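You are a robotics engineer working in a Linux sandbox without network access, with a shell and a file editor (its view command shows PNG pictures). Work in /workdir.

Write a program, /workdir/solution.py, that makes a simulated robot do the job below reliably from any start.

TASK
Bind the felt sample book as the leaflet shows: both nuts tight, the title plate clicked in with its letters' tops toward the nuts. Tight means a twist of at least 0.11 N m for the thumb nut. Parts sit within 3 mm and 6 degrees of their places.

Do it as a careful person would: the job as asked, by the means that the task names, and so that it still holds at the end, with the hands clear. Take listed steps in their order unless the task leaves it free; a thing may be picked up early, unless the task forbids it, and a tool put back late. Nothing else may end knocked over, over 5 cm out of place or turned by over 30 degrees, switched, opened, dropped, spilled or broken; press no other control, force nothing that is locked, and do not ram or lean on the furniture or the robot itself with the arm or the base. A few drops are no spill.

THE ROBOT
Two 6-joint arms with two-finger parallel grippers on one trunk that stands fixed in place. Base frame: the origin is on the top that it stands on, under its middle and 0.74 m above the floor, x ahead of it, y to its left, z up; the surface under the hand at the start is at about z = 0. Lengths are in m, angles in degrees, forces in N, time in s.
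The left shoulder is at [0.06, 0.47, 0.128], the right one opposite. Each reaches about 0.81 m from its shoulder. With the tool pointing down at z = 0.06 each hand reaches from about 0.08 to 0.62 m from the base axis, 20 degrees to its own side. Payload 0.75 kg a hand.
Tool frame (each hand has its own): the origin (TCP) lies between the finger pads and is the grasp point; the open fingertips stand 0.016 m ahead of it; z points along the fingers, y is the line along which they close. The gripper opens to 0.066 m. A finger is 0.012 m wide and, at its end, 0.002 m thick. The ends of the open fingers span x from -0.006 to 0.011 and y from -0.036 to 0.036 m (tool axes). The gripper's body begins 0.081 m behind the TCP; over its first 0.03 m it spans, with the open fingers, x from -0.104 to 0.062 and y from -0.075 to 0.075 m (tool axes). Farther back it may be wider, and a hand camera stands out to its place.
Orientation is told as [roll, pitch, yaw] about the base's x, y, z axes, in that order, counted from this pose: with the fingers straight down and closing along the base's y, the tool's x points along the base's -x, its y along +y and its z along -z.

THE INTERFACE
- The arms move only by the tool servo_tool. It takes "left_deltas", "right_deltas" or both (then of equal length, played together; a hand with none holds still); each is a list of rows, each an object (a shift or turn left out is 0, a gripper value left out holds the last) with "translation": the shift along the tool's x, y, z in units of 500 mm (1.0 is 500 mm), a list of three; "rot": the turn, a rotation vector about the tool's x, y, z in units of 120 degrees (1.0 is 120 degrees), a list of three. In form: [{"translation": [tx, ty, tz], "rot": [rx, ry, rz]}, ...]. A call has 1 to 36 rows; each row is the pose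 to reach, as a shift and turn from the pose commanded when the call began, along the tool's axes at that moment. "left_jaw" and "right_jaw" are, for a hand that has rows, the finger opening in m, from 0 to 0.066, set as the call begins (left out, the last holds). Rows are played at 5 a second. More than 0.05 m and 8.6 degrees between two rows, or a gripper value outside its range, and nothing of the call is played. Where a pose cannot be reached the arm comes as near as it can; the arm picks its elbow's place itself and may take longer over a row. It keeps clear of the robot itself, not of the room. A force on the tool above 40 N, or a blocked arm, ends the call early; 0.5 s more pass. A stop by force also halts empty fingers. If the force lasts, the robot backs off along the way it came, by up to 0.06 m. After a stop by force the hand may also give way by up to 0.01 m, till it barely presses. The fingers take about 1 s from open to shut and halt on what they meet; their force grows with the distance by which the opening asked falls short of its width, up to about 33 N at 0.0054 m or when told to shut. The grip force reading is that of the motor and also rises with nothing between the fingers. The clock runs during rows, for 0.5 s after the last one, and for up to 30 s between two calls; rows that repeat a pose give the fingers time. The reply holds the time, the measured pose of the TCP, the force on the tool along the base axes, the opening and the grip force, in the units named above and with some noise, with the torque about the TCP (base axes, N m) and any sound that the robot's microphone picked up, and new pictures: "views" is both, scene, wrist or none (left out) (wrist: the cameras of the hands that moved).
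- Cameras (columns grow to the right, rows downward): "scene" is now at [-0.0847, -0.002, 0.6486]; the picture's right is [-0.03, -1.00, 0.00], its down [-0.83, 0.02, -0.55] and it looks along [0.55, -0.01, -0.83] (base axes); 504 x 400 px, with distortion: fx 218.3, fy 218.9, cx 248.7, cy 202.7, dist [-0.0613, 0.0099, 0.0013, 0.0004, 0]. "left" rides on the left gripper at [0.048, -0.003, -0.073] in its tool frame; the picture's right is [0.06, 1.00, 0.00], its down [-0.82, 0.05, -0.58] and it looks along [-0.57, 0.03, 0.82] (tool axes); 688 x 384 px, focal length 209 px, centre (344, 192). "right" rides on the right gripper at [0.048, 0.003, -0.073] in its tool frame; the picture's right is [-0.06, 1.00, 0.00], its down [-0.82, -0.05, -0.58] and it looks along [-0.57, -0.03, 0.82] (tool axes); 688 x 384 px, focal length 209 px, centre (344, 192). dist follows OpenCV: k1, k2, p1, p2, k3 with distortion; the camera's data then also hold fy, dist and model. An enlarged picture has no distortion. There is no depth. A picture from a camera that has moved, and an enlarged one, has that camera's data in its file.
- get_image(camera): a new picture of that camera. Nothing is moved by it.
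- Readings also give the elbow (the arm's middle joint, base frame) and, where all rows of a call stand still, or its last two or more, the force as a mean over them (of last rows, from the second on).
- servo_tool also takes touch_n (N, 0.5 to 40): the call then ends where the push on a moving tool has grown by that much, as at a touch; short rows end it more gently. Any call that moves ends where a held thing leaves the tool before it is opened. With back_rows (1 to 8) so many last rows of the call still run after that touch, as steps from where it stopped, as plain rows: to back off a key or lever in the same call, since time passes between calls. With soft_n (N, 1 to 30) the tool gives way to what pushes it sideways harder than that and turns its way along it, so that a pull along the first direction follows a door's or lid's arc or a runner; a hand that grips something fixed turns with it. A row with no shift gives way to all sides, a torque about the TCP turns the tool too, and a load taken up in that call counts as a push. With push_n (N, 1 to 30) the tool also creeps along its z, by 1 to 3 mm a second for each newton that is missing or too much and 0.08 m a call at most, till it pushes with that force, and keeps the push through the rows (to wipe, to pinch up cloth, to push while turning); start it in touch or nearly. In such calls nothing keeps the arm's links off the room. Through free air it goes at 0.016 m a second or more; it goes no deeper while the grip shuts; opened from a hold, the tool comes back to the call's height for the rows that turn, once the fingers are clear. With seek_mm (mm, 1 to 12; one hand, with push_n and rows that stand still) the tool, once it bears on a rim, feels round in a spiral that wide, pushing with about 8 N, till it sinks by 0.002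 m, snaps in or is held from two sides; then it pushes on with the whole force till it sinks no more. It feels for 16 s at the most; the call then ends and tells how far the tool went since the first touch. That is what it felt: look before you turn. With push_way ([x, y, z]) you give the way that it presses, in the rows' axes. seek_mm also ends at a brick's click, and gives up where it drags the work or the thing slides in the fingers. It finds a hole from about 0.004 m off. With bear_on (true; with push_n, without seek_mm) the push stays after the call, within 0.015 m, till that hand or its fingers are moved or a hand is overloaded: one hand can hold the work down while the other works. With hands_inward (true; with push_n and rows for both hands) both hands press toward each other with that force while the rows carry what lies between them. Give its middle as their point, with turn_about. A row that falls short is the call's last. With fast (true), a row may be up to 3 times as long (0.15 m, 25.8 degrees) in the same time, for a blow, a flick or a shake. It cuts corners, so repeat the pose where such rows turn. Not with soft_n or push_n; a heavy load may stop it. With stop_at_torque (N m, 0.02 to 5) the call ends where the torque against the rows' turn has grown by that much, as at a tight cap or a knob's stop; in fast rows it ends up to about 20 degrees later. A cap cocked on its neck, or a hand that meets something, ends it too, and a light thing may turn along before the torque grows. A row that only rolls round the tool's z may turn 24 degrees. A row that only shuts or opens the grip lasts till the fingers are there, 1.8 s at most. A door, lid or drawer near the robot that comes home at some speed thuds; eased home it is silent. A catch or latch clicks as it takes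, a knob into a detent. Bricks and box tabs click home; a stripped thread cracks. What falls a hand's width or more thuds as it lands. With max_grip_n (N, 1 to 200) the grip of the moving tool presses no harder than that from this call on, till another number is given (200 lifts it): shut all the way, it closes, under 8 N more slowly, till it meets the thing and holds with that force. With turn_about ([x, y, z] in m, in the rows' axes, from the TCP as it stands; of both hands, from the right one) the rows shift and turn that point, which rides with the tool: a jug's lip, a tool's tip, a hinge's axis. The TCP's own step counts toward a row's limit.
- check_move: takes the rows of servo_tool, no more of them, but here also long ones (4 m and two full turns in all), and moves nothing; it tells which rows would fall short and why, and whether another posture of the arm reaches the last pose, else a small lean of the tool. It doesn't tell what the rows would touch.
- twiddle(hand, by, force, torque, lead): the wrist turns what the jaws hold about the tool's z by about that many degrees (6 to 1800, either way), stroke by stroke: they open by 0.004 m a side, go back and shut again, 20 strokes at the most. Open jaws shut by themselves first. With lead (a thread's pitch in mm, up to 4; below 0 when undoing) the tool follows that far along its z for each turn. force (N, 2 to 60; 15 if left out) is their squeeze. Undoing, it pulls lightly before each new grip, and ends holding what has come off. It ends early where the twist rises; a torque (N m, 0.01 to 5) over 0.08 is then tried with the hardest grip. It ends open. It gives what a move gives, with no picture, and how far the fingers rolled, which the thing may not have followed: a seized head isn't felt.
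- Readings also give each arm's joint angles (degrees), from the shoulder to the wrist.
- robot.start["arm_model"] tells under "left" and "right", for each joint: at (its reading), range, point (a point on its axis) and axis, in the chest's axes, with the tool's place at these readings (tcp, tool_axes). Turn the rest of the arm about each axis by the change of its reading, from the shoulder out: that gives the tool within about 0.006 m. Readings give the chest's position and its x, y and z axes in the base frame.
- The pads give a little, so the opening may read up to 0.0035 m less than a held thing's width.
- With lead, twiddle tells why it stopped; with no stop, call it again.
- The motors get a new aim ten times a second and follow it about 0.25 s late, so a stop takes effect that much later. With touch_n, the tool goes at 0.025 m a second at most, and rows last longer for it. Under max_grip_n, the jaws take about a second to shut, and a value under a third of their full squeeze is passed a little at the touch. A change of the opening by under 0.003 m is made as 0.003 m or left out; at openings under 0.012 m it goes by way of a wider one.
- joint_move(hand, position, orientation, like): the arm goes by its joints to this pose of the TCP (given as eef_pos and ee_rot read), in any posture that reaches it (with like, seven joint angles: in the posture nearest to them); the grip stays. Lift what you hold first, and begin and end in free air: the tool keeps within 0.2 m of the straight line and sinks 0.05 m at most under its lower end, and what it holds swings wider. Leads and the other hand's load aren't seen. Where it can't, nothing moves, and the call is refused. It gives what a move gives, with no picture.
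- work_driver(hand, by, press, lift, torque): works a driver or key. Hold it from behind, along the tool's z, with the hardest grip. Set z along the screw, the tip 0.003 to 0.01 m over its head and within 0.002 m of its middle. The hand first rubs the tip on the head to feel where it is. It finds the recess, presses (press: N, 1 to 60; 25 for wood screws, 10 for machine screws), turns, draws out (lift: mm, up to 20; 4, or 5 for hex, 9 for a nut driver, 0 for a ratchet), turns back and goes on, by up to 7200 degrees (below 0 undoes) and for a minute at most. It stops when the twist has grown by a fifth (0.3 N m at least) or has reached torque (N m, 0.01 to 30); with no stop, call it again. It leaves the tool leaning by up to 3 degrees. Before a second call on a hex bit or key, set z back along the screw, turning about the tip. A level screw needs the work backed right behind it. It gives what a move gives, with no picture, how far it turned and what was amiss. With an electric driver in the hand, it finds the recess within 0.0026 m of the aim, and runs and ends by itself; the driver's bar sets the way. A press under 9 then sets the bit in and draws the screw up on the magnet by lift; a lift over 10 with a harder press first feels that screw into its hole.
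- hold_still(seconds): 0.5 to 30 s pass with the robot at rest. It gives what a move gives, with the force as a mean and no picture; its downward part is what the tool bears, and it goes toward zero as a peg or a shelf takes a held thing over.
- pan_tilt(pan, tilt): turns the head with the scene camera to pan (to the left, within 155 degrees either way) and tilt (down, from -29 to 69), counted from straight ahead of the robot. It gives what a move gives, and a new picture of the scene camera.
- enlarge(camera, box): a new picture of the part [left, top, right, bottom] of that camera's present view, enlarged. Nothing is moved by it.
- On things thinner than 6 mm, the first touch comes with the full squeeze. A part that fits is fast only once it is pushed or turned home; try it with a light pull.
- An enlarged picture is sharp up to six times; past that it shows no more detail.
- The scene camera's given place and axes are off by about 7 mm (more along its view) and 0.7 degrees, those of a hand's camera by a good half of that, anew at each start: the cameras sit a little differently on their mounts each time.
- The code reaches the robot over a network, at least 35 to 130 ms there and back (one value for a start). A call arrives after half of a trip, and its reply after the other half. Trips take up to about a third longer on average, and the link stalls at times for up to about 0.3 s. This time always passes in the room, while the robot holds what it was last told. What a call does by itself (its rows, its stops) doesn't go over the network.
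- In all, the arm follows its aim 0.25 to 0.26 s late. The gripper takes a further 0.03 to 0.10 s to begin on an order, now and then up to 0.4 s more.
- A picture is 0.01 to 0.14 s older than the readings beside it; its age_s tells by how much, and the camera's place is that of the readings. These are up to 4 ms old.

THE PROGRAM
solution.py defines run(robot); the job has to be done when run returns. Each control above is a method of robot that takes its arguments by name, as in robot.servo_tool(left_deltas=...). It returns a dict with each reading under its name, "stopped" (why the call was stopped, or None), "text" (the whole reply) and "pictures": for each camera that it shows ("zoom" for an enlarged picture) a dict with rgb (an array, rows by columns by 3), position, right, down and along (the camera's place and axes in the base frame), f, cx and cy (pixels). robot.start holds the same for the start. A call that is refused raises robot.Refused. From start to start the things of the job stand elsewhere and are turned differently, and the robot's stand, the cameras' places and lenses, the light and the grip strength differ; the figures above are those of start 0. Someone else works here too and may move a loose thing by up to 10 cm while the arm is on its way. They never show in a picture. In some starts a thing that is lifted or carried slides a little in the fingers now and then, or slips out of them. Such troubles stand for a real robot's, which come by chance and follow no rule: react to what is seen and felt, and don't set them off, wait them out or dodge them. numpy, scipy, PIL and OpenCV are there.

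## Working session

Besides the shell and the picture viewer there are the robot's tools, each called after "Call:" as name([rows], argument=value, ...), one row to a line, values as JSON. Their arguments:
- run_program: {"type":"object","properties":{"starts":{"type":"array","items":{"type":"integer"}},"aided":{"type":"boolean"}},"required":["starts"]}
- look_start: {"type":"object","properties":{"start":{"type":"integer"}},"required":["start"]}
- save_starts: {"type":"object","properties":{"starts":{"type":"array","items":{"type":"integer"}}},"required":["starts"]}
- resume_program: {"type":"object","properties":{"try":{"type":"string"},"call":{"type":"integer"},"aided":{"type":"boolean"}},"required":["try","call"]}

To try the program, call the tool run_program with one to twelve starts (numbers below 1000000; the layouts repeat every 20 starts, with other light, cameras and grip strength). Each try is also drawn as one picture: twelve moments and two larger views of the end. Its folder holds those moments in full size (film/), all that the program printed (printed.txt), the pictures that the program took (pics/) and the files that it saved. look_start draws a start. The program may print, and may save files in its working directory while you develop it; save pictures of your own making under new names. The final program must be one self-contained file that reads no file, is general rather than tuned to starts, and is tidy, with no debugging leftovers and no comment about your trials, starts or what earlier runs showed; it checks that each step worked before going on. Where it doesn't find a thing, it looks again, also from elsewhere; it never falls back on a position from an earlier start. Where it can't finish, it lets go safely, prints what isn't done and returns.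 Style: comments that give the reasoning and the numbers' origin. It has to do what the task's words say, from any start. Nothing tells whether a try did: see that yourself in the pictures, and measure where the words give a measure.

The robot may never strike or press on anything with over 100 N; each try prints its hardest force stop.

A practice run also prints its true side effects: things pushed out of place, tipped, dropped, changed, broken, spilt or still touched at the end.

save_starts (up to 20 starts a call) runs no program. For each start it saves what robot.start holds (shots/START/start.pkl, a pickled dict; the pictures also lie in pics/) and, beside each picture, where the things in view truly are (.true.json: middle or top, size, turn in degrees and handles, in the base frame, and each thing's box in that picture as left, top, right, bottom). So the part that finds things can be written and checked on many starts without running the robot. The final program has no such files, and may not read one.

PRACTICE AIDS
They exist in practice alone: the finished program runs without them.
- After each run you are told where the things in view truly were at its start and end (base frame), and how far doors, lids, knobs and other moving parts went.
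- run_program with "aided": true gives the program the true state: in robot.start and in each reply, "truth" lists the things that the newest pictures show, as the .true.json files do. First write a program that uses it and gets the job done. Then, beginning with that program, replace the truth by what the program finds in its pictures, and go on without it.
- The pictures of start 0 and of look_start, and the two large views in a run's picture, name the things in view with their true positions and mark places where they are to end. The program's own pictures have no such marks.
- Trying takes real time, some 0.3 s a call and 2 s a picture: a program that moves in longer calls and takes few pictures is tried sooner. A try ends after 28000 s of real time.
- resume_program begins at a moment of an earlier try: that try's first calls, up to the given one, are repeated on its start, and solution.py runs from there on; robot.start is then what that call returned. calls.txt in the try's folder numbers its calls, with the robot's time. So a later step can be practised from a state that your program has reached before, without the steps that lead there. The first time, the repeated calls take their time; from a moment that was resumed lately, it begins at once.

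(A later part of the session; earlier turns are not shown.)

```bash
cd /workdir && cat $(ls -d runs/* | tail -1)/trace.txt | cut -c1-190 | sed -n '9,120p'
```

```text
  look 4 call 24 right blur 8.9 met 0.94 of 306 back cover:0/0 thumb nut:0/0 thumb nut:0/0
  ink 0.44537827 1.2479519
  look 5 call 26 right blur 1.1 met 0.82 of 114 back cover:0/0 thumb nut:0/0 thumb nut:0/0
  shoved title plate -14 15 [444.68  -1.79  20.91] [472.67  -1.05  20.91] [2.2  0.54 1.51] [5.0, 5.4, -0.4]
TRUTH [{'name': 'title plate', 'centre': [0.492, -0.006, 0.015], 'size': [0.06, 0.02, 0.006], 'yaw': -85.0, 'tilt': 0, 'foot_top_z': [0.012, 0.018]}]
CHECKPOINT 40 shoved
  look 6 call 43 right blur 1.3 met 0.85 of 322 back cover:0/0 thumb nut:57/60 thumb nut:0/0
  candidate [483.72   2.3   20.  ]
  look 7 call 46 left blur 6.6 met 0.77 of 293 back cover:0/0 thumb nut:0/0 thumb nut:0/0
  ways [(121, 3), (119, 1), (119, 3), (118, 1), (118, 1), (118, 1), (117, 1), (117, 1)] [485.54   3.06  11.26]
  look 8 call 49 right blur 2.3 met 0.90 of 581 back cover:60/69 thumb nut:47/60 thumb nut:68/92
  look 9 call 50 right blur 0.8 met 0.91 of 571 back cover:7/8 thumb nut:44/61 thumb nut:62/88
  look 10 call 51 right blur 0.7 met 0.90 of 568 back cover:6/8 thumb nut:43/56 thumb nut:63/90
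  nest [True, True] [-2.17 -1.08  0.    0.    0.   -1.81]
  shut 0.055 [ -17.93    2.84    4.01 1000.  ]
  look 11 call 59 right blur 1.3 met 0.59 of 524 back cover:0/0 thumb nut:19/37 thumb nut:7/135
  look 12 call 75 right blur 1.8 met 0.90 of 655 back cover:62/70 thumb nut:43/59 thumb nut:73/94
  look 13 call 76 right blur 0.8 met 0.91 of 649 back cover:62/69 thumb nut:48/59 thumb nut:72/93
  nest [True, True] [ 2.44 -0.47  0.    0.    0.   -0.58]
  shut 0.055 [ -17.96    2.06    3.7  1000.  ]
  look 14 call 82 right blur 1.1 met 0.69 of 549 back cover:0/1 thumb nut:27/36 thumb nut:22/143
  look 15 call 97 right blur 1.7 met 0.87 of 631 back cover:34/65 thumb nut:43/61 thumb nut:66/91
  look 16 call 98 right blur 0.8 met 0.87 of 630 back cover:30/65 thumb nut:45/61 thumb nut:66/91
  nest [True, True] [-0.64 -0.62  0.    0.    0.   -0.11]
  look 17 call 101 left blur 3.9 met 0.91 of 287 back cover:0/0 thumb nut:0/0 thumb nut:0/0
  ink 0.42527714 1.1922116
  lay out -1.9053959521131227 right [-0.44  0.02 -0.9 ] [-0.5  -0.02 -0.87] [ 452.55 -176.58   22.  ]
  look 18 call 104 right blur 1.5 met 0.89 of 198 back cover:0/0 thumb nut:0/0 thumb nut:0/0
  shut 0.0188 [  -0.86    3.56    5.19 1000.  ]
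title plate: it lay badly and has been moved
  look 19 call 120 right blur 1.3 met 0.94 of 398 back cover:0/0 thumb nut:31/37 thumb nut:43/51
  look 20 call 122 right blur 0.8 met 0.93 of 297 back cover:0/0 thumb nut:0/0 thumb nut:41/45
  look 21 call 124 right blur 0.9 met 0.95 of 294 back cover:0/0 thumb nut:39/46 thumb nut:0/0
  look 22 call 126 right blur 1.1 met 1.00 of 353 back cover:2/2 thumb nut:0/0 thumb nut:0/0
  look 23 call 128 right blur 0.9 met 0.98 of 432 back cover:9/9 thumb nut:0/0 thumb nut:18/23
  candidate [ 452.87 -178.22   20.  ]
  look 24 call 130 right blur 1.8 met 0.92 of 275 back cover:0/0 thumb nut:0/0 thumb nut:0/0
  look 25 call 132 right blur 1.0 met 0.98 of 151 back cover:0/0 thumb nut:0/0 thumb nut:0/0
  look 26 call 134 right blur 1.1 met 0.97 of 294 back cover:1/1 thumb nut:0/0 thumb nut:0/0
  look 27 call 136 right blur 1.0 met 0.99 of 277 back cover:1/1 thumb nut:33/34 thumb nut:0/0
  look 28 call 138 right blur 0.8 met 0.98 of 507 back cover:21/21 thumb nut:22/29 thumb nut:48/48
  look 29 call 140 right blur 1.1 met 0.95 of 393 back cover:9/9 thumb nut:4/7 thumb nut:7/11
  look 30 call 142 right blur 0.9 met 0.97 of 450 back cover:15/15 thumb nut:11/16 thumb nut:14/18
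  candidate [ 450.91 -178.1    20.  ]
  look 31 call 144 right blur 1.1 met 0.92 of 260 back cover:0/0 thumb nut:0/0 thumb nut:0/0
  candidate [ 451.64 -180.03   20.  ]
  look 32 call 146 right blur 1.0 met 0.97 of 547 back cover:27/27 thumb nut:18/24 thumb nut:26/38
  look 33 call 149 left blur 1.2 met 0.95 of 331 back cover:2/2 thumb nut:18/20 thumb nut:32/42
  look 34 call 151 left blur 1.0 met 0.98 of 412 back cover:7/7 thumb nut:12/17 thumb nut:0/0
  look 35 call 153 left blur 1.2 met 0.97 of 474 back cover:1/1 thumb nut:12/21 thumb nut:13/17
  look 36 call 155 left blur 1.3 met 0.91 of 310 back cover:0/0 thumb nut:33/49 thumb nut:5/9
  look 37 call 157 left blur 1.2 met 0.99 of 374 back cover:0/0 thumb nut:0/0 thumb nut:0/0
  look 38 call 159 left blur 1.0 met 0.97 of 374 back cover:0/0 thumb nut:7/11 thumb nut:5/6
  candidate [279.55 -61.2   20.  ]
  look 39 call 162 right blur 1.5 met 0.90 of 449 back cover:13/22 thumb nut:0/0 thumb nut:50/72
  candidate [279.55 -31.2   20.  ]
  look 40 call 164 right blur 1.2 met 0.85 of 580 back cover:52/77 thumb nut:18/31 thumb nut:37/67
  look 41 call 167 left blur 1.3 met 0.99 of 181 back cover:0/0 thumb nut:0/0 thumb nut:0/0
  candidate [430.86  44.53  20.  ]
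  look 42 call 169 left blur 2.2 met 0.97 of 231 back cover:0/0 thumb nut:0/0 thumb nut:0/0
  candidate [414.36  44.53  20.  ]
  candidate [423.36  59.53  20.  ]
  look 43 call 171 left blur 1.3 met 0.99 of 331 back cover:0/0 thumb nut:0/0 thumb nut:0/0
  look 44 call 173 left blur 1.0 met 0.94 of 280 back cover:0/0 thumb nut:3/4 thumb nut:0/0
  look 45 call 176 right blur 1.3 met 0.88 of 621 back cover:40/64 thumb nut:43/59 thumb nut:65/90
  look 46 call 178 right blur 0.9 met 0.95 of 400 back cover:0/0 thumb nut:29/34 thumb nut:30/45
  look 47 call 180 right blur 0.7 met 0.96 of 277 back cover:0/0 thumb nut:0/0 thumb nut:19/28
  look 48 call 182 right blur 0.8 met 0.96 of 298 back cover:0/0 thumb nut:41/48 thumb nut:0/0
  look 49 call 184 right blur 0.9 met 1.00 of 361 back cover:8/8 thumb nut:0/0 thumb nut:0/0
  look 50 call 186 right blur 0.9 met 0.99 of 440 back cover:9/9 thumb nut:0/0 thumb nut:21/26
  look 51 call 188 right blur 1.0 met 0.99 of 142 back cover:0/0 thumb nut:0/0 thumb nut:0/0
  look 52 call 190 right blur 1.0 met 0.97 of 301 back cover:1/1 thumb nut:0/0 thumb nut:0/0
  look 53 call 192 right blur 1.0 met 0.99 of 261 back cover:1/1 thumb nut:24/24 thumb nut:0/0
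  look 54 call 194 right blur 0.8 met 0.98 of 493 back cover:0/3 thumb nut:20/27 thumb nut:52/52
  look 55 call 196 right blur 1.0 met 0.93 of 360 back cover:10/10 thumb nut:7/10 thumb nut:7/13
  look 56 call 198 right blur 0.9 met 0.97 of 443 back cover:15/15 thumb nut:10/16 thumb nut:15/20
  candidate [ 450.91 -178.1    20.  ]
  look 57 call 200 right blur 1.9 met 0.96 of 267 back cover:0/0 thumb nut:0/0 thumb nut:0/0
  look 58 call 202 right blur 1.0 met 0.92 of 259 back cover:0/0 thumb nut:0/0 thumb nut:0/0
  candidate [ 451.64 -180.03   20.  ]
  look 59 call 204 right blur 1.0 met 0.96 of 536 back cover:22/22 thumb nut:12/19 thumb nut:28/40
  look 60 call 207 left blur 1.1 met 0.90 of 317 back cover:0/0 thumb nut:16/21 thumb nut:16/41
  look 61 call 209 left blur 0.9 met 0.98 of 420 back cover:7/11 thumb nut:13/17 thumb nut:0/0
  look 62 call 211 left blur 0.9 met 0.98 of 455 back cover:1/1 thumb nut:12/18 thumb nut:9/10
  look 63 call 213 left blur 1.0 met 0.91 of 340 back cover:1/1 thumb nut:33/50 thumb nut:3/12
  look 64 call 215 left blur 1.0 met 0.99 of 371 back cover:1/1 thumb nut:0/0 thumb nut:0/0
  look 65 call 217 left blur 0.9 met 0.96 of 377 back cover:0/0 thumb nut:10/16 thumb nut:4/6
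  candidate [279.55 -43.2   20.  ]
  look 66 call 220 right blur 1.4 met 0.86 of 494 back cover:34/54 thumb nut:0/0 thumb nut:42/67
  candidate [281.05 -61.2   20.  ]
  candidate [279.55 -26.7   20.  ]
  look 67 call 223 left blur 1.0 met 0.99 of 181 back cover:0/0 thumb nut:0/0 thumb nut:0/0
  candidate [415.86  44.53  20.  ]
  look 68 call 225 left blur 1.9 met 0.90 of 229 back cover:0/0 thumb nut:0/0 thumb nut:0/0
  candidate [432.36  49.03  20.  ]
  candidate [420.36  61.03  20.  ]
  look 69 call 227 left blur 1.1 met 0.98 of 338 back cover:0/0 thumb nut:0/0 thumb nut:0/0
  look 70 call 229 left blur 0.9 met 0.94 of 274 back cover:0/0 thumb nut:3/4 thumb nut:0/0
Traceback (most recent call last):
  File "solution.py", line 1995, in run
    _run(_Logged(robot))
    ~~~~^^^^^^^^^^^^^^^^
  File "solution.py", line 2049, in _run
    b.persist(b.add_plate, p)
    ~~~~~~~~~^^^^^^^^^^^^^^^^
  File "solution.py", line 1911, in persist
    raise Setback(f"the {part.name} " + ("is nowhere to be seen" if part.T is None else "does not go in place"))
<run_path>.Setback: the title plate is nowhere to be seen

real 248 cpu 61
```

```bash
cd /workdir; ls; wc -l src/*.py; cat build.sh; cat /tmp/x.py; cat tools/plate.py
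```

```text
__pycache__
build.sh
pics
runs
shots
solution.py
src
start0
tools
   571 src/a_vision.py
   230 src/b_kit.py
   286 src/c_arm.py
   847 src/d_job.py
  1934 total
#!/bin/bash
cd /workdir
if [ "$1" = final ]; then
  cat src/a_vision.py src/b_kit.py src/c_arm.py src/d_job.py | grep -v '#D$' > solution.py
else
  cat src/a_vision.py src/b_kit.py src/c_arm.py src/d_job.py tools/tail.py $1 > solution.py
fi
python -m py_compile solution.py
exec(open('/workdir/tools/fresh.py').read().split('def _snap')[0])
def _run(robot):
    b = Binder(_Proxy(robot, _pickle.load(open('/workdir/shots/249/start.pkl', 'rb'))))
    for a in b.arms:
        a.read(robot.start); a.resync()
    a = b.arms[1]; a.hold(2, jaw=0.034); a.move(raised(a.tool(), 0.06))
    _find_kit = b.find_kit
    def find_kit():
        kit = _find_kit()
        for p in kit.pages: kit.bind(p)
        for n, y in zip(kit.nuts, (40, -40)):
            n.seat = pose(at=np.array([0, y, 33]) * MM); kit.bind(n)
        return kit
    b.find_kit = find_kit
    b.find, real = (lambda p: True), b.find
    b.prepare()
    del b.find_kit, b.find; b.checkpoint("prepared")
    p = b.kit.plate
    b.read_letters(p)
    edge = apply(p.T, [-0.013, 0, 0.001]); way = p.T[:3, 0]
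    b.shove(p, way, edge, edge + way * 0.028)
    print("TRUTH", [t for t in robot.get_image(camera=b.working.side).get("truth", []) if "plate" in str(t)])
    b.checkpoint("shoved")
    p.lose()
    b.persist(b.add_plate, p)
    b.park(b.working)
import pickle, glob, json, sys, numpy as np
from PIL import Image
src = ''.join(open(f'/workdir/src/{f}.py').read() for f in ('a_vision', 'b_kit', 'c_arm', 'd_job'))
src = src.replace('    while len(found) < 3 and', '    global BEST; BEST = best.max()\n    while len(found) < 3 and')
src = src.replace('DEG))\n        best[', 'DEG)); SC.append(best.max())\n        best['); SC = []
exec(src); np.set_printoptions(suppress=True, precision=2, linewidth=200)
def load(run):
    L = pickle.load(open(f'/workdir/runs/{run}/log.pkl', 'rb'))
    calls = [k + 1 for k, c in enumerate(L['log']) if c and c[0] in ('get_image', 'enlarge', 'pan_tilt')]
    files = sorted(glob.glob(f'/workdir/runs/{run}/pics/*.png'), key=lambda f: int(f.split('/')[-1].split('_')[0]))[-len(calls):]
    return L, dict(zip(calls, files))
def view_of(L, files, n):
    k = L['looks'][n]; f = files[k['call']]
    p = json.load(open(f[:-4] + '.json')); p['rgb'] = np.array(Image.open(f).convert('RGB'))
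    return View(p, k['T']), k
def scene(k):
    kit = Kit(k['things']['board']); kit.back.T = k['things']['back cover']
    for p in kit.pages: kit.bind(p)
    for n, T in zip(kit.nuts, k['nuts']): n.T = T
    kit.plate.T = None
    return kit, kit.things() + [Thing('fingers', finger_solids(k['opening']), k['tool'], rides=CAMERA)]
def model(w=10.3, l=30.5, z=5.3, body=True):
    c = (135, 135, 132)
    return [box((-10.3, 10.3), (-30.5, 30.5), (0, 5.3), c)] + ([box((-w, w), (-l, l), (z, z + 0.02), c)] if w else [])
```

```bash
cd /workdir; cat src/a_vision.py
```

```text
"""Bind the felt sample book.

The leaflet's order is: on the back cover's two posts go the green, blue, red, yellow and pink
leaf, each with a spacer on it, then the front cover, the two thumb nuts and the title plate.

The holes leave half a millimetre of play, while the arms' readings are off by millimetres and
degrees. So the program keeps a solid model of the kit and fits its edges to the hand cameras'
pictures. Each picture tells where the parts are, how one sits in the fingers, and how far off
the arm reads. No part is gripped before a picture has shown it, and none counts as placed before
a picture shows it in its seat. A step that fails raises Setback; the part is then sought anew.

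Poses are 4 x 4 matrices in the base frame, in metres. A step is a shift and a rotation vector,
and a spread is the covariance of a step.
"""

from contextlib import suppress
from functools import lru_cache
from itertools import product

import cv2
import numpy as np
from scipy.linalg import block_diag
from scipy.ndimage import gaussian_filter1d
from scipy.optimize import lsq_linear
from scipy.spatial import ConvexHull
from scipy.spatial.transform import Rotation

MM = 0.001
DEG = np.pi / 180
UP = np.array([0.0, 0.0, 1.0])
CAMERA = "camera"  # what the fingers and a held part ride on


# ---------------------------------------------------------------- poses

def pose(rot=None, at=(0, 0, 0)):
    T = np.eye(4)
    if rot is not None:
        T[:3, :3] = rot
    T[:3, 3] = at
    return T


def turn(vector):
    return Rotation.from_rotvec(vector).as_matrix()


def turn_vector(rot):
    return Rotation.from_matrix(rot).as_rotvec()


def inverse(T):
    return pose(T[:3, :3].T, -T[:3, :3].T @ T[:3, 3])


def apply(T, points):
    return np.asarray(points) @ T[:3, :3].T + T[:3, 3]


def unit(v):
    return v / np.maximum(np.linalg.norm(v, axis=-1, keepdims=True), 1e-12)


def nudged(T, step):
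    """T shifted by step[:3] and turned by step[3:] about its own origin (outer axes)."""
    return pose(turn(step[3:]) @ T[:3, :3], T[:3, 3] + step[:3])


def gap(goal, now):
    """The step for which nudged(now, step) is goal."""
    return np.r_[goal[:3, 3] - now[:3, 3], turn_vector(goal[:3, :3] @ now[:3, :3].T)]


def level_pose(at, yaw):
    return pose(turn(UP * yaw), at)


def raised(T, height):
    return pose(T[:3, :3], T[:3, 3] + height * UP)


# ---------------------------------------------------------------- shapes

class Solid:
    """A convex piece of one colour, in mm; colour None only hides what is behind it.

    A flat piece may have upright holes, each given as (x, y, radius).
    """

    def __init__(self, corners, colour, edges=True, holes=()):
        self.corners = np.array(corners, float) * MM
        self.colour = None if colour is None else np.array(colour, float)
        self.holes = np.array(holes, float) * MM
        hull = ConvexHull(self.corners)
        self.planes, face = np.unique(hull.equations.round(7), axis=0, return_inverse=True)
        face = face.ravel()
        found = []  # each edge: its two corners and the two faces that meet in it
        for i, (triangle, neighbours) in enumerate(zip(hull.simplices, hull.neighbors)):
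            for k, j in enumerate(neighbours):
                if edges and colour is not None and face[i] < face[j]:
                    found.append([*np.delete(triangle, k), face[i], face[j]])
        faces = self.planes[:, 2].argmin(), self.planes[:, 2].argmax()
        for x, y, radius in self.holes:
            for z in (self.corners[:, 2].min(), self.corners[:, 2].max()):
                found += [[len(self.corners) + k, len(self.corners) + (k + 1) % 24, *faces] for k in range(24)]
                self.corners = np.vstack([self.corners, ring(x, y, z, radius, 24)])
        self.edges = np.array(found, int).reshape(-1, 4)


def ring(x, y, z, radius, sides):
    angles = np.arange(sides) * 2 * np.pi / sides
    return np.c_[x + radius * np.cos(angles), y + radius * np.sin(angles), np.full(sides, z)]


def box(xs, ys, zs, colour, **more):
    return Solid([(x, y, z) for x in xs for y in ys for z in zs], colour, **more)


def drum(x, y, profile, colour, sides=16, **more):
    """An upright round piece; profile lists (radius, height)."""
    return Solid(np.vstack([ring(x, y, z, r, sides) for r, z in profile]), colour, **more)


def spread_of(shift, turning):
    """Covariance of a step, from standard deviations in mm and degrees (one each, or three)."""
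    return np.diag(np.r_[np.broadcast_to(shift, 3) * MM, np.broadcast_to(turning, 3) * DEG] ** 2)


def leeway_of(shift, turning):
    """The size of a step, from mm and degrees (one each, or three)."""
    return np.sqrt(np.diag(spread_of(shift, turning)))


def turned_spread(spread, rot):
    both = block_diag(rot, rot)
    return both @ spread @ both.T


def at_least(spread, least):
    """The spread, widened wherever it is narrower than a diagonal one."""
    scale = np.sqrt(np.outer(np.diag(least), np.diag(least)))
    values, vectors = np.linalg.eigh(spread / scale)
    return (vectors * np.maximum(values, 1)) @ vectors.T * scale


class Thing:
    """Solids at a pose T that is known within `spread`.

    A thing that rides on another, or on the CAMERA, goes with it, and its spread counts from there.
    """

    def __init__(self, name, solids, T, spread=None, rides=None):
        self.name, self.solids, self.T, self.spread, self.rides = name, solids, T, spread, rides

    def shape(self):
        return np.vstack([solid.corners for solid in self.solids])

    def corners(self):
        return apply(self.T, self.shape())


# ---------------------------------------------------------------- pictures

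OPPONENTS = np.array([[1, -1, 0], [0.55, 0.55, -1.1]], np.float32)  # red against green, yellow against blue


def tones(rgb):
    """Log brightness and two hue ratios. A shadow changes the first and leaves the others."""
    light = rgb.mean(-1, keepdims=True) + 20  # 20 grey levels keep the grain of dark parts from counting
    return np.concatenate([np.log(light), rgb @ OPPONENTS.T / light], -1)


def contrasts(profiles):
    """The steps in brightness and hue along colour profiles, relative to each one's mean brightness."""
    steps = np.diff(profiles, axis=1) / (profiles.mean((1, 2), keepdims=True) + 20)
    return np.concatenate([steps.mean(-1, keepdims=True), steps @ OPPONENTS.T], -1)


class View:
    """A picture, its lens, and T, where the camera is believed to be (x right, y down)."""

    def __init__(self, picture, T):
        rgb = np.ascontiguousarray(picture["rgb"])
        self.f, self.centre = picture["f"], np.array([picture["cx"], picture["cy"]]) - 0.5
        if "dist" in picture:
            K = np.array([[self.f, 0, self.centre[0]], [0, picture["fy"], self.centre[1]], [0, 0, 1]])
            plain = np.array([[self.f, 0, self.centre[0]], [0, self.f, self.centre[1]], [0, 0, 1]])
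            rgb = cv2.undistort(rgb, K, np.array(picture["dist"], float), None, plain)
        self.rgb, self.T = rgb.astype(np.float32), T
        self.size = np.array(rgb.shape[1::-1])
        self.blurred = {}

    def smooth(self, scale):
        if scale not in self.blurred:
            self.blurred[scale] = cv2.GaussianBlur(self.rgb, (0, 0), 0.7 * scale)
        return self.blurred[scale]

    def project(self, points):
        local = apply(inverse(self.T), points)
        return local[..., :2] / np.maximum(local[..., 2:], 1e-6) * self.f + self.centre

    def rays(self, pixels):
        flat = (np.asarray(pixels, float) - self.centre) / self.f
        return np.concatenate([flat, np.ones_like(flat[..., :1])], -1) @ self.T[:3, :3].T

    def on_level(self, pixels, z):
        """The points at height z that these pixels show."""
        rays = self.rays(pixels)
        return self.T[:3, 3] + rays * (z - self.T[2, 3]) / rays[..., 2:]

    def blur(self, thing):
        """By how many pixels a thing's edges may be off."""
        size = np.linalg.norm(thing.corners() - thing.T[:3, 3], axis=1).mean()
        variance = np.linalg.eigvalsh(thing.spread[:3, :3] + thing.spread[3:, 3:] * size ** 2)[-1]
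        return self.f * np.sqrt(variance) / np.linalg.norm(thing.T[:3, 3] - self.T[:3, 3])

    def holds(self, pixels, margin=0):
        return np.all((pixels >= margin) & (pixels <= self.size - 1 - margin), axis=-1)


def camera_pose(picture):
    axes = np.column_stack([picture["right"], picture["down"], picture["along"]])
    return pose(Rotation.from_matrix(axes).as_matrix(), picture["position"])


def sample(image, pixels):
    """Interpolated colours at any array of pixels, folded into rows as remap limits a map's width."""
    flat = np.asarray(pixels, np.float32).reshape(-1, 2)
    rows = -(-len(flat) // 1000)
    padded = np.zeros((rows * 1000, 2), np.float32)
    padded[:len(flat)] = flat
    out = cv2.remap(image, padded.reshape(rows, 1000, 2), None, cv2.INTER_LINEAR,
                    borderMode=cv2.BORDER_REPLICATE)
    return out.reshape(rows * 1000, -1)[:len(flat)].reshape(*np.shape(pixels)[:-1], -1)


def render(view, things, pixels):
    """Colour, depth and index of the thing that the model shows at these pixels.

    The colour is NaN where it is unknown: on the robot and beyond the model.
    """
    shape = pixels.shape[:-1]
    pixels = pixels.reshape(-1, 2)
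    rays = view.rays(pixels)
    depth = np.full(len(rays), np.inf)
    colour = np.full((len(rays), 3), np.nan)
    owner = np.full(len(rays), -1)
    u, v = pixels.T.copy()
    for index, thing in enumerate(things):
        to_camera = inverse(view.T) @ thing.T
        eye = apply(inverse(thing.T), view.T[:3, 3])
        for solid in thing.solids:
            local = apply(to_camera, solid.corners)
            if local[:, 2].max() < 0.005:
                continue
            flat = local[:, :2] / np.maximum(local[:, 2:], 1e-4) * view.f + view.centre
            low, high = flat.min(0), flat.max(0)
            near = np.flatnonzero((u >= low[0]) & (u <= high[0]) & (v >= low[1]) & (v <= high[1]))
            if not len(near):
                continue
            normals = solid.planes[:, :3] @ thing.T[:3, :3].T
            slope = rays[near] @ normals.T
            with np.errstate(divide="ignore", invalid="ignore"):
                t = -(solid.planes[:, :3] @ eye + solid.planes[:, 3]) / slope
            entries = np.where(slope < 0, t, -np.inf)
            face = entries.argmax(1)
            enter = entries.max(1)
            leave = np.where(slope > 0, t, np.inf).min(1)
            hit = (enter < leave) & (enter > 0) & (enter < depth[near])
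            # Light comes from above: upright faces show about two thirds as bright.
            shade = 0.65 + 0.35 * np.clip(normals[face, 2], 0, 1)
            for x, y, radius in solid.holes:
                way = (rays[near] @ thing.T[:3, :3])[:, :2]
                enters, leaves = (np.linalg.norm(eye[:2] + way * d[:, None] - [x, y], axis=1) < radius
                                  for d in (enter, leave))
                hit &= ~(enters & leaves)
                shade[enters], enter[enters] = 0.7, leave[enters]  # the hole's wall
            near = near[hit]
            depth[near], owner[near] = enter[hit], index
            colour[near] = np.nan if solid.colour is None else shade[hit, None] * solid.colour
    return colour.reshape(*shape, 3), depth.reshape(shape), owner.reshape(shape)


def outline(view, thing, spacing):
    """Points on the outlines of a thing's solids and their edges' directions, in its own axes."""
    eye = apply(inverse(thing.T), view.T[:3, 3])
    starts, ends = [], []
    for solid in thing.solids:
        facing = solid.planes[:, :3] @ eye + solid.planes[:, 3] > 0
        edges = solid.edges[facing[solid.edges[:, 2]] != facing[solid.edges[:, 3]]]
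        starts.append(solid.corners[edges[:, 0]])
        ends.append(solid.corners[edges[:, 1]])
    starts, ends = np.concatenate(starts), np.concatenate(ends)
    # Cut every edge into 1 mm bits, then keep one bit for each `spacing` pixels.
    counts = np.ceil(np.linalg.norm(ends - starts, axis=1) / MM).astype(int)
    edge = np.repeat(np.arange(len(counts)), counts)
    share = (np.arange(len(edge)) - np.repeat(np.cumsum(counts) - counts, counts) + 0.5) / counts[edge]
    bit = (ends - starts)[edge] / counts[edge, None]
    points = starts[edge] + share[:, None] * (ends - starts)[edge]
    pixels = view.project(apply(thing.T, points))
    length = np.linalg.norm(view.project(apply(thing.T, points + bit)) - pixels, axis=1)
    length = np.where(view.holds(pixels, 2), np.minimum(length, spacing), 0)
    keep = np.diff(np.floor(np.cumsum(length) / spacing), prepend=0) > 0
    return points[keep], unit(bit[keep])


class Edges:
    """The model's edges, looked for in a picture.

    Across each edge the model's colour profile is slid along the picture's, so that
    neighbouring edges and side faces are allowed for. Steps are scale / 2 pixels, and
    score holds the correlation for up to reach * scale pixels either way.
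    """

    def __init__(self, view, things, wanted, scale, reach):
        self.view, self.step, self.slide = view, scale / 2, int(2 * reach)
        parts = [(things[i].T, i, *outline(view, things[i], 3.5 + 1.5 * scale)) for i in wanted]
        index = np.concatenate([np.full(len(points), i) for _, i, points, _ in parts])
        world = np.concatenate([apply(T, points) for T, _, points, _ in parts])
        ahead = np.concatenate([apply(T, points + along * 1e-4) for T, _, points, along in parts])
        pixels = view.project(world)
        tangent = unit(view.project(ahead) - pixels)
        normal = tangent[:, ::-1] * [1, -1]

        def across(steps, sideways=0.0):
            return (pixels + sideways * tangent)[:, None] + steps[:, None] * normal[:, None]

        half = 8
        steps = (np.arange(-half, half) + 0.5) * self.step
        # The two profiles beside a point differ at corners, where an edge has no one normal.
        colour = render(view, things, np.stack([across(steps, -1.2), across(steps, 1.2)]))[0]
        depth = render(view, things, across(np.array([-0.02, 0.02])))[1].min(1)
        model = tones(colour.mean(0))
        jump = model[:, half] - model[:, half - 1]
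        # An edge is of use where it is in view, not hidden, away from corners, and has contrast.
        use = (np.isfinite(model).all((1, 2)) & view.holds(across(steps[[0, -1]])).all(1)
               & (depth > apply(inverse(view.T), world)[:, 2] - 0.7 * MM)
               & (np.abs(colour[0] - colour[1]).max(2).mean(1) < 6)
               & (np.linalg.norm(jump, axis=1) > 0.12))
        pixels, tangent, normal, jump = pixels[use], tangent[use], normal[use], jump[use]
        self.index, self.points, self.normal = index[use], world[use], normal
        self.pixels = pixels  #D
        self.score, self.met = np.zeros((len(pixels), 2 * self.slide + 1)), np.zeros(len(pixels), bool)
        if not len(pixels):
            return
        # Where the hue changes, brightness gets little say, as shadows lie beside most parts.
        say = np.ones_like(jump)[:, None]
        say[:, 0, 0] = np.clip(1.1 - 3 * np.linalg.norm(jump[:, 1:], axis=1), 0.3, 1)
        # The model is blurred as much as the lens and the smoothing blur the picture.
        model = contrasts(gaussian_filter1d(colour.mean(0)[use], 1.9, axis=1, mode="nearest")) * say
        steps = (np.arange(-half - self.slide, half + self.slide) + 0.5) * self.step
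        seen = np.mean([sample(view.smooth(scale), across(steps, s)) for s in (-1.5, 0, 1.5)], axis=0)
        window = np.hanning(2 * half + 1)[1:-1]
        seen = np.lib.stride_tricks.sliding_window_view(contrasts(seen) * say, len(window), axis=1)
        power = np.einsum("nwc,nwc,w->n", model, model, window)[:, None]
        # The added power keeps faint grain from correlating as well as a real edge.
        self.score = np.einsum("nscw,nwc,w->ns", seen, model, window) / np.sqrt(
            power * (np.einsum("nscw,nscw,w->ns", seen, seen, window) + 0.04 * power))

    def slopes(self, about):
        """How far each edge moves across itself (pixels) for a step of its thing about a point."""
        local = apply(inverse(self.view.T), self.points)
        flat = local[:, :2] / local[:, 2:]
        shift = np.c_[self.normal, -np.sum(self.normal * flat, axis=1)] * self.view.f / local[:, 2:]
        shift = shift @ self.view.T[:3, :3].T
        return np.c_[shift, np.cross(self.points - about, shift)]

    def vote(self, slopes, mean, spread):
        """The step, from a normal prior, that most edges agree with (cross-entropy search)."""
        random = np.random.default_rng(0)
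        gain = np.pad(np.clip(self.score - 0.5, 0, None), ((0, 0), (1, 1)))
        rows = np.arange(len(gain))
        stiffness = np.linalg.inv(spread)
        best, cloud = mean[None], spread
        for count in (1500, 500, 500, 300, 300, 300):
            tries = best[random.integers(len(best), size=count)]
            tries = np.vstack([best, tries + random.standard_normal((count, 6)) @ np.linalg.cholesky(cloud).T])
            columns = np.rint(tries @ slopes.T / self.step).astype(int) + self.slide + 1
            worth = gain[rows, columns.clip(0, gain.shape[1] - 1)].sum(1)
            worth -= 0.5 * np.einsum("ni,ij,nj->n", tries - mean, stiffness, tries - mean)
            best = tries[np.argsort(-worth)[:25]]
            cloud = 0.4 * np.cov(best.T) + 0.1 * cloud
        return best[0]

    def peaks(self, expected):
        """Each edge's offset (pixels) and correlation at its best peak near the expected offset."""
        offsets = np.arange(-self.slide, self.slide + 1) * self.step
        near = self.score - ((offsets - expected[:, None]) / (12 * self.step)) ** 2
        inner = self.score[:, 1:-1]
        summit = (inner >= self.score[:, :-2]) & (inner >= self.score[:, 2:])
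        best = np.where(summit, near[:, 1:-1], -9).argmax(1) + 1
        rows = np.arange(len(best))
        before, peak, after = (self.score[rows, best + k] for k in (-1, 0, 1))
        fine = np.clip(0.5 * (after - before) / np.maximum(2 * peak - before - after, 1e-6), -1, 1)
        return offsets[best] + fine * self.step, np.where(summit[rows, best - 1], peak, 0)

    def bear_out(self, index, T, share):
        """Whether this share of a thing's edges is met, and about a third of those that run either way.

        A long thing that has moved along itself still has its sides where they were.
        """
        own = self.index == index
        ends = np.abs(self.slopes(T[:3, 3])[:, :3] @ T[:3, :2]).argmax(1) == 1
        return (self.met[own].sum() >= max(12, share * own.sum())
                and all(3 * self.met[some].sum() + 8 >= some.sum() for some in (own & ends, own & ~ends)))


def fit(view, things, free, levels, camera=None, marks=()):
    """Move the free things, and the camera if its spread is given, onto the picture's edges.

    marks are things that stay put and tell where the camera is. levels lists (scale, reach)
    from coarse to fine. Returns the last edges, with how well each was met, and the
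    covariance that is left (the camera's block first).
    """
    blocks = ([] if camera is None else [view]) + free
    stiffness = np.linalg.inv(block_diag(*[camera if b is view else b.spread for b in blocks]))
    believed = [b.T.copy() for b in blocks]
    riders = [[t for t in things if t.rides == (CAMERA if b is view else b)] for b in blocks]
    # A step of the camera moves all that does not ride on it, the other way.
    sways = np.array([[(t is b or t in own) - (b is view) for t in things] for b, own in zip(blocks, riders)])
    wanted = [i for i, t in enumerate(things) if t in free or t in marks or t.rides in free and t.spread is not None]
    for scale, reach in levels:
        edges = Edges(view, things, wanted, scale, reach)
        slopes = np.hstack([edges.slopes(b.T[:3, 3]) * sway[edges.index, None] for b, sway in zip(blocks, sways)])
        mean = np.concatenate([gap(T, b.T) for T, b in zip(believed, blocks)])
        wide = len(blocks) == 1 and reach > 4
        step = edges.vote(slopes, mean, np.linalg.inv(stiffness)) if wide else 0 * mean
        for k in range(8):  # reweighted least squares, ever less tolerant of edges that disagree
            if k % 3 == 0:
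                offsets, peak = edges.peaks(slopes @ step)
            miss = offsets - slopes @ step
            noise = scale * max(0.4, 0.7 ** k * reach / 4)
            # Neighbouring points share their errors, so four of them count as one.
            weight = np.clip((peak - 0.55) / 0.25, 0, 1) / (1 + (miss / noise / 2) ** 2) ** 2 / noise ** 2 / 4
            information = slopes.T @ (slopes * weight[:, None]) + stiffness
            step = np.linalg.solve(information, slopes.T @ (weight * offsets) + stiffness @ mean)
        before = [b.T for b in blocks]
        for b, own in zip(blocks, step.reshape(-1, 6)):
            b.T = nudged(b.T, own)
        for b, T, own in zip(blocks, before, riders):
            carry = b.T @ inverse(T)
            believed = [carry @ was if other in own else was for was, other in zip(believed, blocks)]
            for thing in own:
                thing.T = carry @ thing.T
    edges.miss, edges.peak, edges.offsets = offsets - slopes @ step, peak, offsets  #D
    # An edge is met if its profile explains half the variance (0.7 squared), about a pixel from its place.
    edges.met = (peak > 0.7) & (np.abs(offsets - slopes @ step) < 1.2 * scale)
    return edges, np.linalg.inv(information)


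def coarse_levels(blur):
    """The levels that catch edges lying off by a standard deviation of `blur` pixels."""
    scale = np.clip(blur / 4, 1, 6)
    return [] if blur < 2 else [(scale, 10)] + [(scale / 2, 4)] * int(scale > 2)


def from_above(centre, pixel, side):
    """An empty, square view straight down on a point from far up, x to the right."""
    return View({"rgb": np.zeros((side, side, 3)), "f": 5 / pixel, "cx": side / 2, "cy": side / 2},
                pose(np.diag([1.0, -1.0, -1.0]), centre + 5 * UP))


def all_pixels(view):
    return np.stack(np.meshgrid(*map(np.arange, view.size)), -1).astype(float)


def unlike(seen, colour):
    """How badly tones match a colour, up to 9. Brightness counts least, as shadows change it."""
    return np.minimum(np.sum(((seen - tones(colour)) / [0.35, 0.13, 0.2]) ** 2, axis=-1), 9)


def true_tones(view, things, pixels):
    """The picture's tones at these pixels, with its exposure and colour cast taken out."""
    grid = all_pixels(view)[::8, ::8]
    ratio = render(view, things, grid)[0] / (sample(view.rgb, grid) + 1)
    known = np.isfinite(ratio[..., 0])
    return tones((sample(view.rgb, pixels) + 1) * (np.median(ratio[known], axis=0) if known.any() else 1))


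def presence(view, things, thing):
    """The share of a thing's visible face that looks more like it than like what lies behind it."""
    flat = view.project(thing.corners())
    pixels = np.stack(np.meshgrid(*np.linspace(flat.min(0), flat.max(0), 60).T), -1).reshape(-1, 2)
    pixels = pixels[view.holds(pixels)]
    own, _, owner = render(view, things, pixels)
    behind = render(view, [t for t in things if t is not thing], pixels)[0]
    telling = (owner == things.index(thing)) & (unlike(tones(own), behind) > 2)
    if telling.sum() < 30:
        return 0.0
    seen = true_tones(view, things, pixels[telling])
    return np.mean(unlike(seen, own[telling]) < unlike(seen, behind[telling]))


def dark_shift(view, points, span):
    """The shift, up to span each way, that lays these points nearest to the outline of what is dark."""
    dark = cv2.threshold(view.smooth(1).mean(-1).astype(np.uint8), 0, 1, cv2.THRESH_OTSU)[1]
    distance = sum(cv2.distanceTransform(side, cv2.DIST_L2, 3) for side in (dark, 1 - dark))
    shifts = np.stack(np.meshgrid(*[np.linspace(-span, span, 25)] * 3), -1).reshape(-1, 1, 3)
    return shifts[sample(distance, view.project(points + shifts)).mean((1, 2)).argmin(), 0]


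def likely_places(view, others, part, near, allowed):
    """Where the part, laid flat, would explain the picture better than the other things do.

    Gives up to three (point that its middle is seen against, yaw), the best first.
    """
    pixel = 1.5 * MM
    ground = from_above(near, pixel, 340)  # half a metre square, about what a hand's camera takes in
    points = ground.on_level(all_pixels(ground), near[2])
    pixels = view.project(points)
    expected = render(view, others, pixels)[0]
    usable = view.holds(pixels) & np.isfinite(expected[..., 0]) & allowed(points)
    seen = true_tones(view, others, pixels)
    misfit = np.nan_to_num(unlike(seen, expected))
    sketch = from_above(part.middle, pixel, 101)  # holds the longest part
    pattern = render(sketch, [Thing("", part.solids, np.eye(4))], all_pixels(sketch))[0]
    colours = np.unique([solid.colour for solid in part.solids], axis=0)
    gains = [((misfit - unlike(seen, colour)) * usable).astype(np.float32) for colour in colours]
    masks = [np.isclose(pattern, colour, atol=1).all(-1).astype(np.float32) for colour in colours]
    yaws = np.arange(0, 360, part.yaw_step)
    scores = np.array([sum(cv2.filter2D(gain, -1, cv2.warpAffine(mask, turning, mask.shape))
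                           for gain, mask in zip(gains, masks))
                       for turning in (cv2.getRotationMatrix2D(tuple(sketch.centre), yaw, 1) for yaw in yaws.tolist())])
    best, found = scores.max(0) / np.sum(masks) * allowed(points), []
    while len(found) < 3 and best.max() > part.likeness:
        row, column = np.unravel_index(best.argmax(), best.shape)
        found.append((points[row, column], yaws[scores[:, row, column].argmax()] * DEG))
        best[np.linalg.norm(points - points[row, column], axis=-1) < 0.8 * part.width] = 0
    return found


def ways_to_lie(view, others, part, place, yaw):
    """The poses in which the part could rest where it is seen, each as (worth, pose, spread)."""
    own = part.shape() - part.middle
    xs, ys, _ = np.linspace(own.min(0), own.max(0), 30).T
    footprint = view.project(place + np.array([(x, y, 0) for x in xs for y in ys]) @ turn(UP * yaw).T)
    behind = view.T[2, 3] + view.rays(footprint)[:, 2] * render(view, others, footprint)[1]
    # It rests on the lowest or the highest of what is under it; a rail takes up a twentieth of a page.
    floors = np.unique(np.percentile(np.clip(behind, 0, 0.05), [10, 96], method="nearest").round(3))
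    ways = []
    for (worth, tilt, spread), heading, floor in product(part.postures, part.look_alike, floors):
        rot = turn(UP * (yaw + heading)) @ turn(tilt)
        at = view.on_level(view.project(place), floor - (own @ rot[2]).min())
        ways.append((worth, pose(rot, at - rot @ part.middle), spread))
    return ways


def weigh(view, others, part, ways):
    """Fit each way to a picture, and keep those within 35 edges (a side of a part) of the best.

    Edges that are met add to a way's worth and missed ones take from it.
    """
    weighed = []
    for worth, T, spread in ways:
        trial = Thing(part.name, part.solids + part.creases, T, spread)
        edges, after = fit(view, others + [trial], [trial], coarse_levels(view.blur(trial)) + [(1.5, 3), (1, 3)])
        # The next picture's camera is itself a little off.
        weighed.append((worth + 2 * edges.met.sum() - len(edges.met), trial.T,
                        np.diag(np.minimum(np.diag(spread), np.diag(after + spread_of(1, 2))))))
    weighed.sort(key=lambda way: -way[0])
    return [way for way in weighed if way[0] > weighed[0][0] - 35]


def clearance(one, other):
    """A lower bound for the distance between two things, from their solids' face planes."""
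    def gaps(thing, facing):
        corners = apply(inverse(thing.T) @ facing.T, facing.shape())
        firsts = np.cumsum([0] + [len(solid.corners) for solid in facing.solids[:-1]])
        return np.array([np.minimum.reduceat(corners @ solid.planes[:, :3].T + solid.planes[:, 3], firsts).max(1)
                         for solid in thing.solids])
    return np.maximum(gaps(one, other), gaps(other, one).T).min()
```

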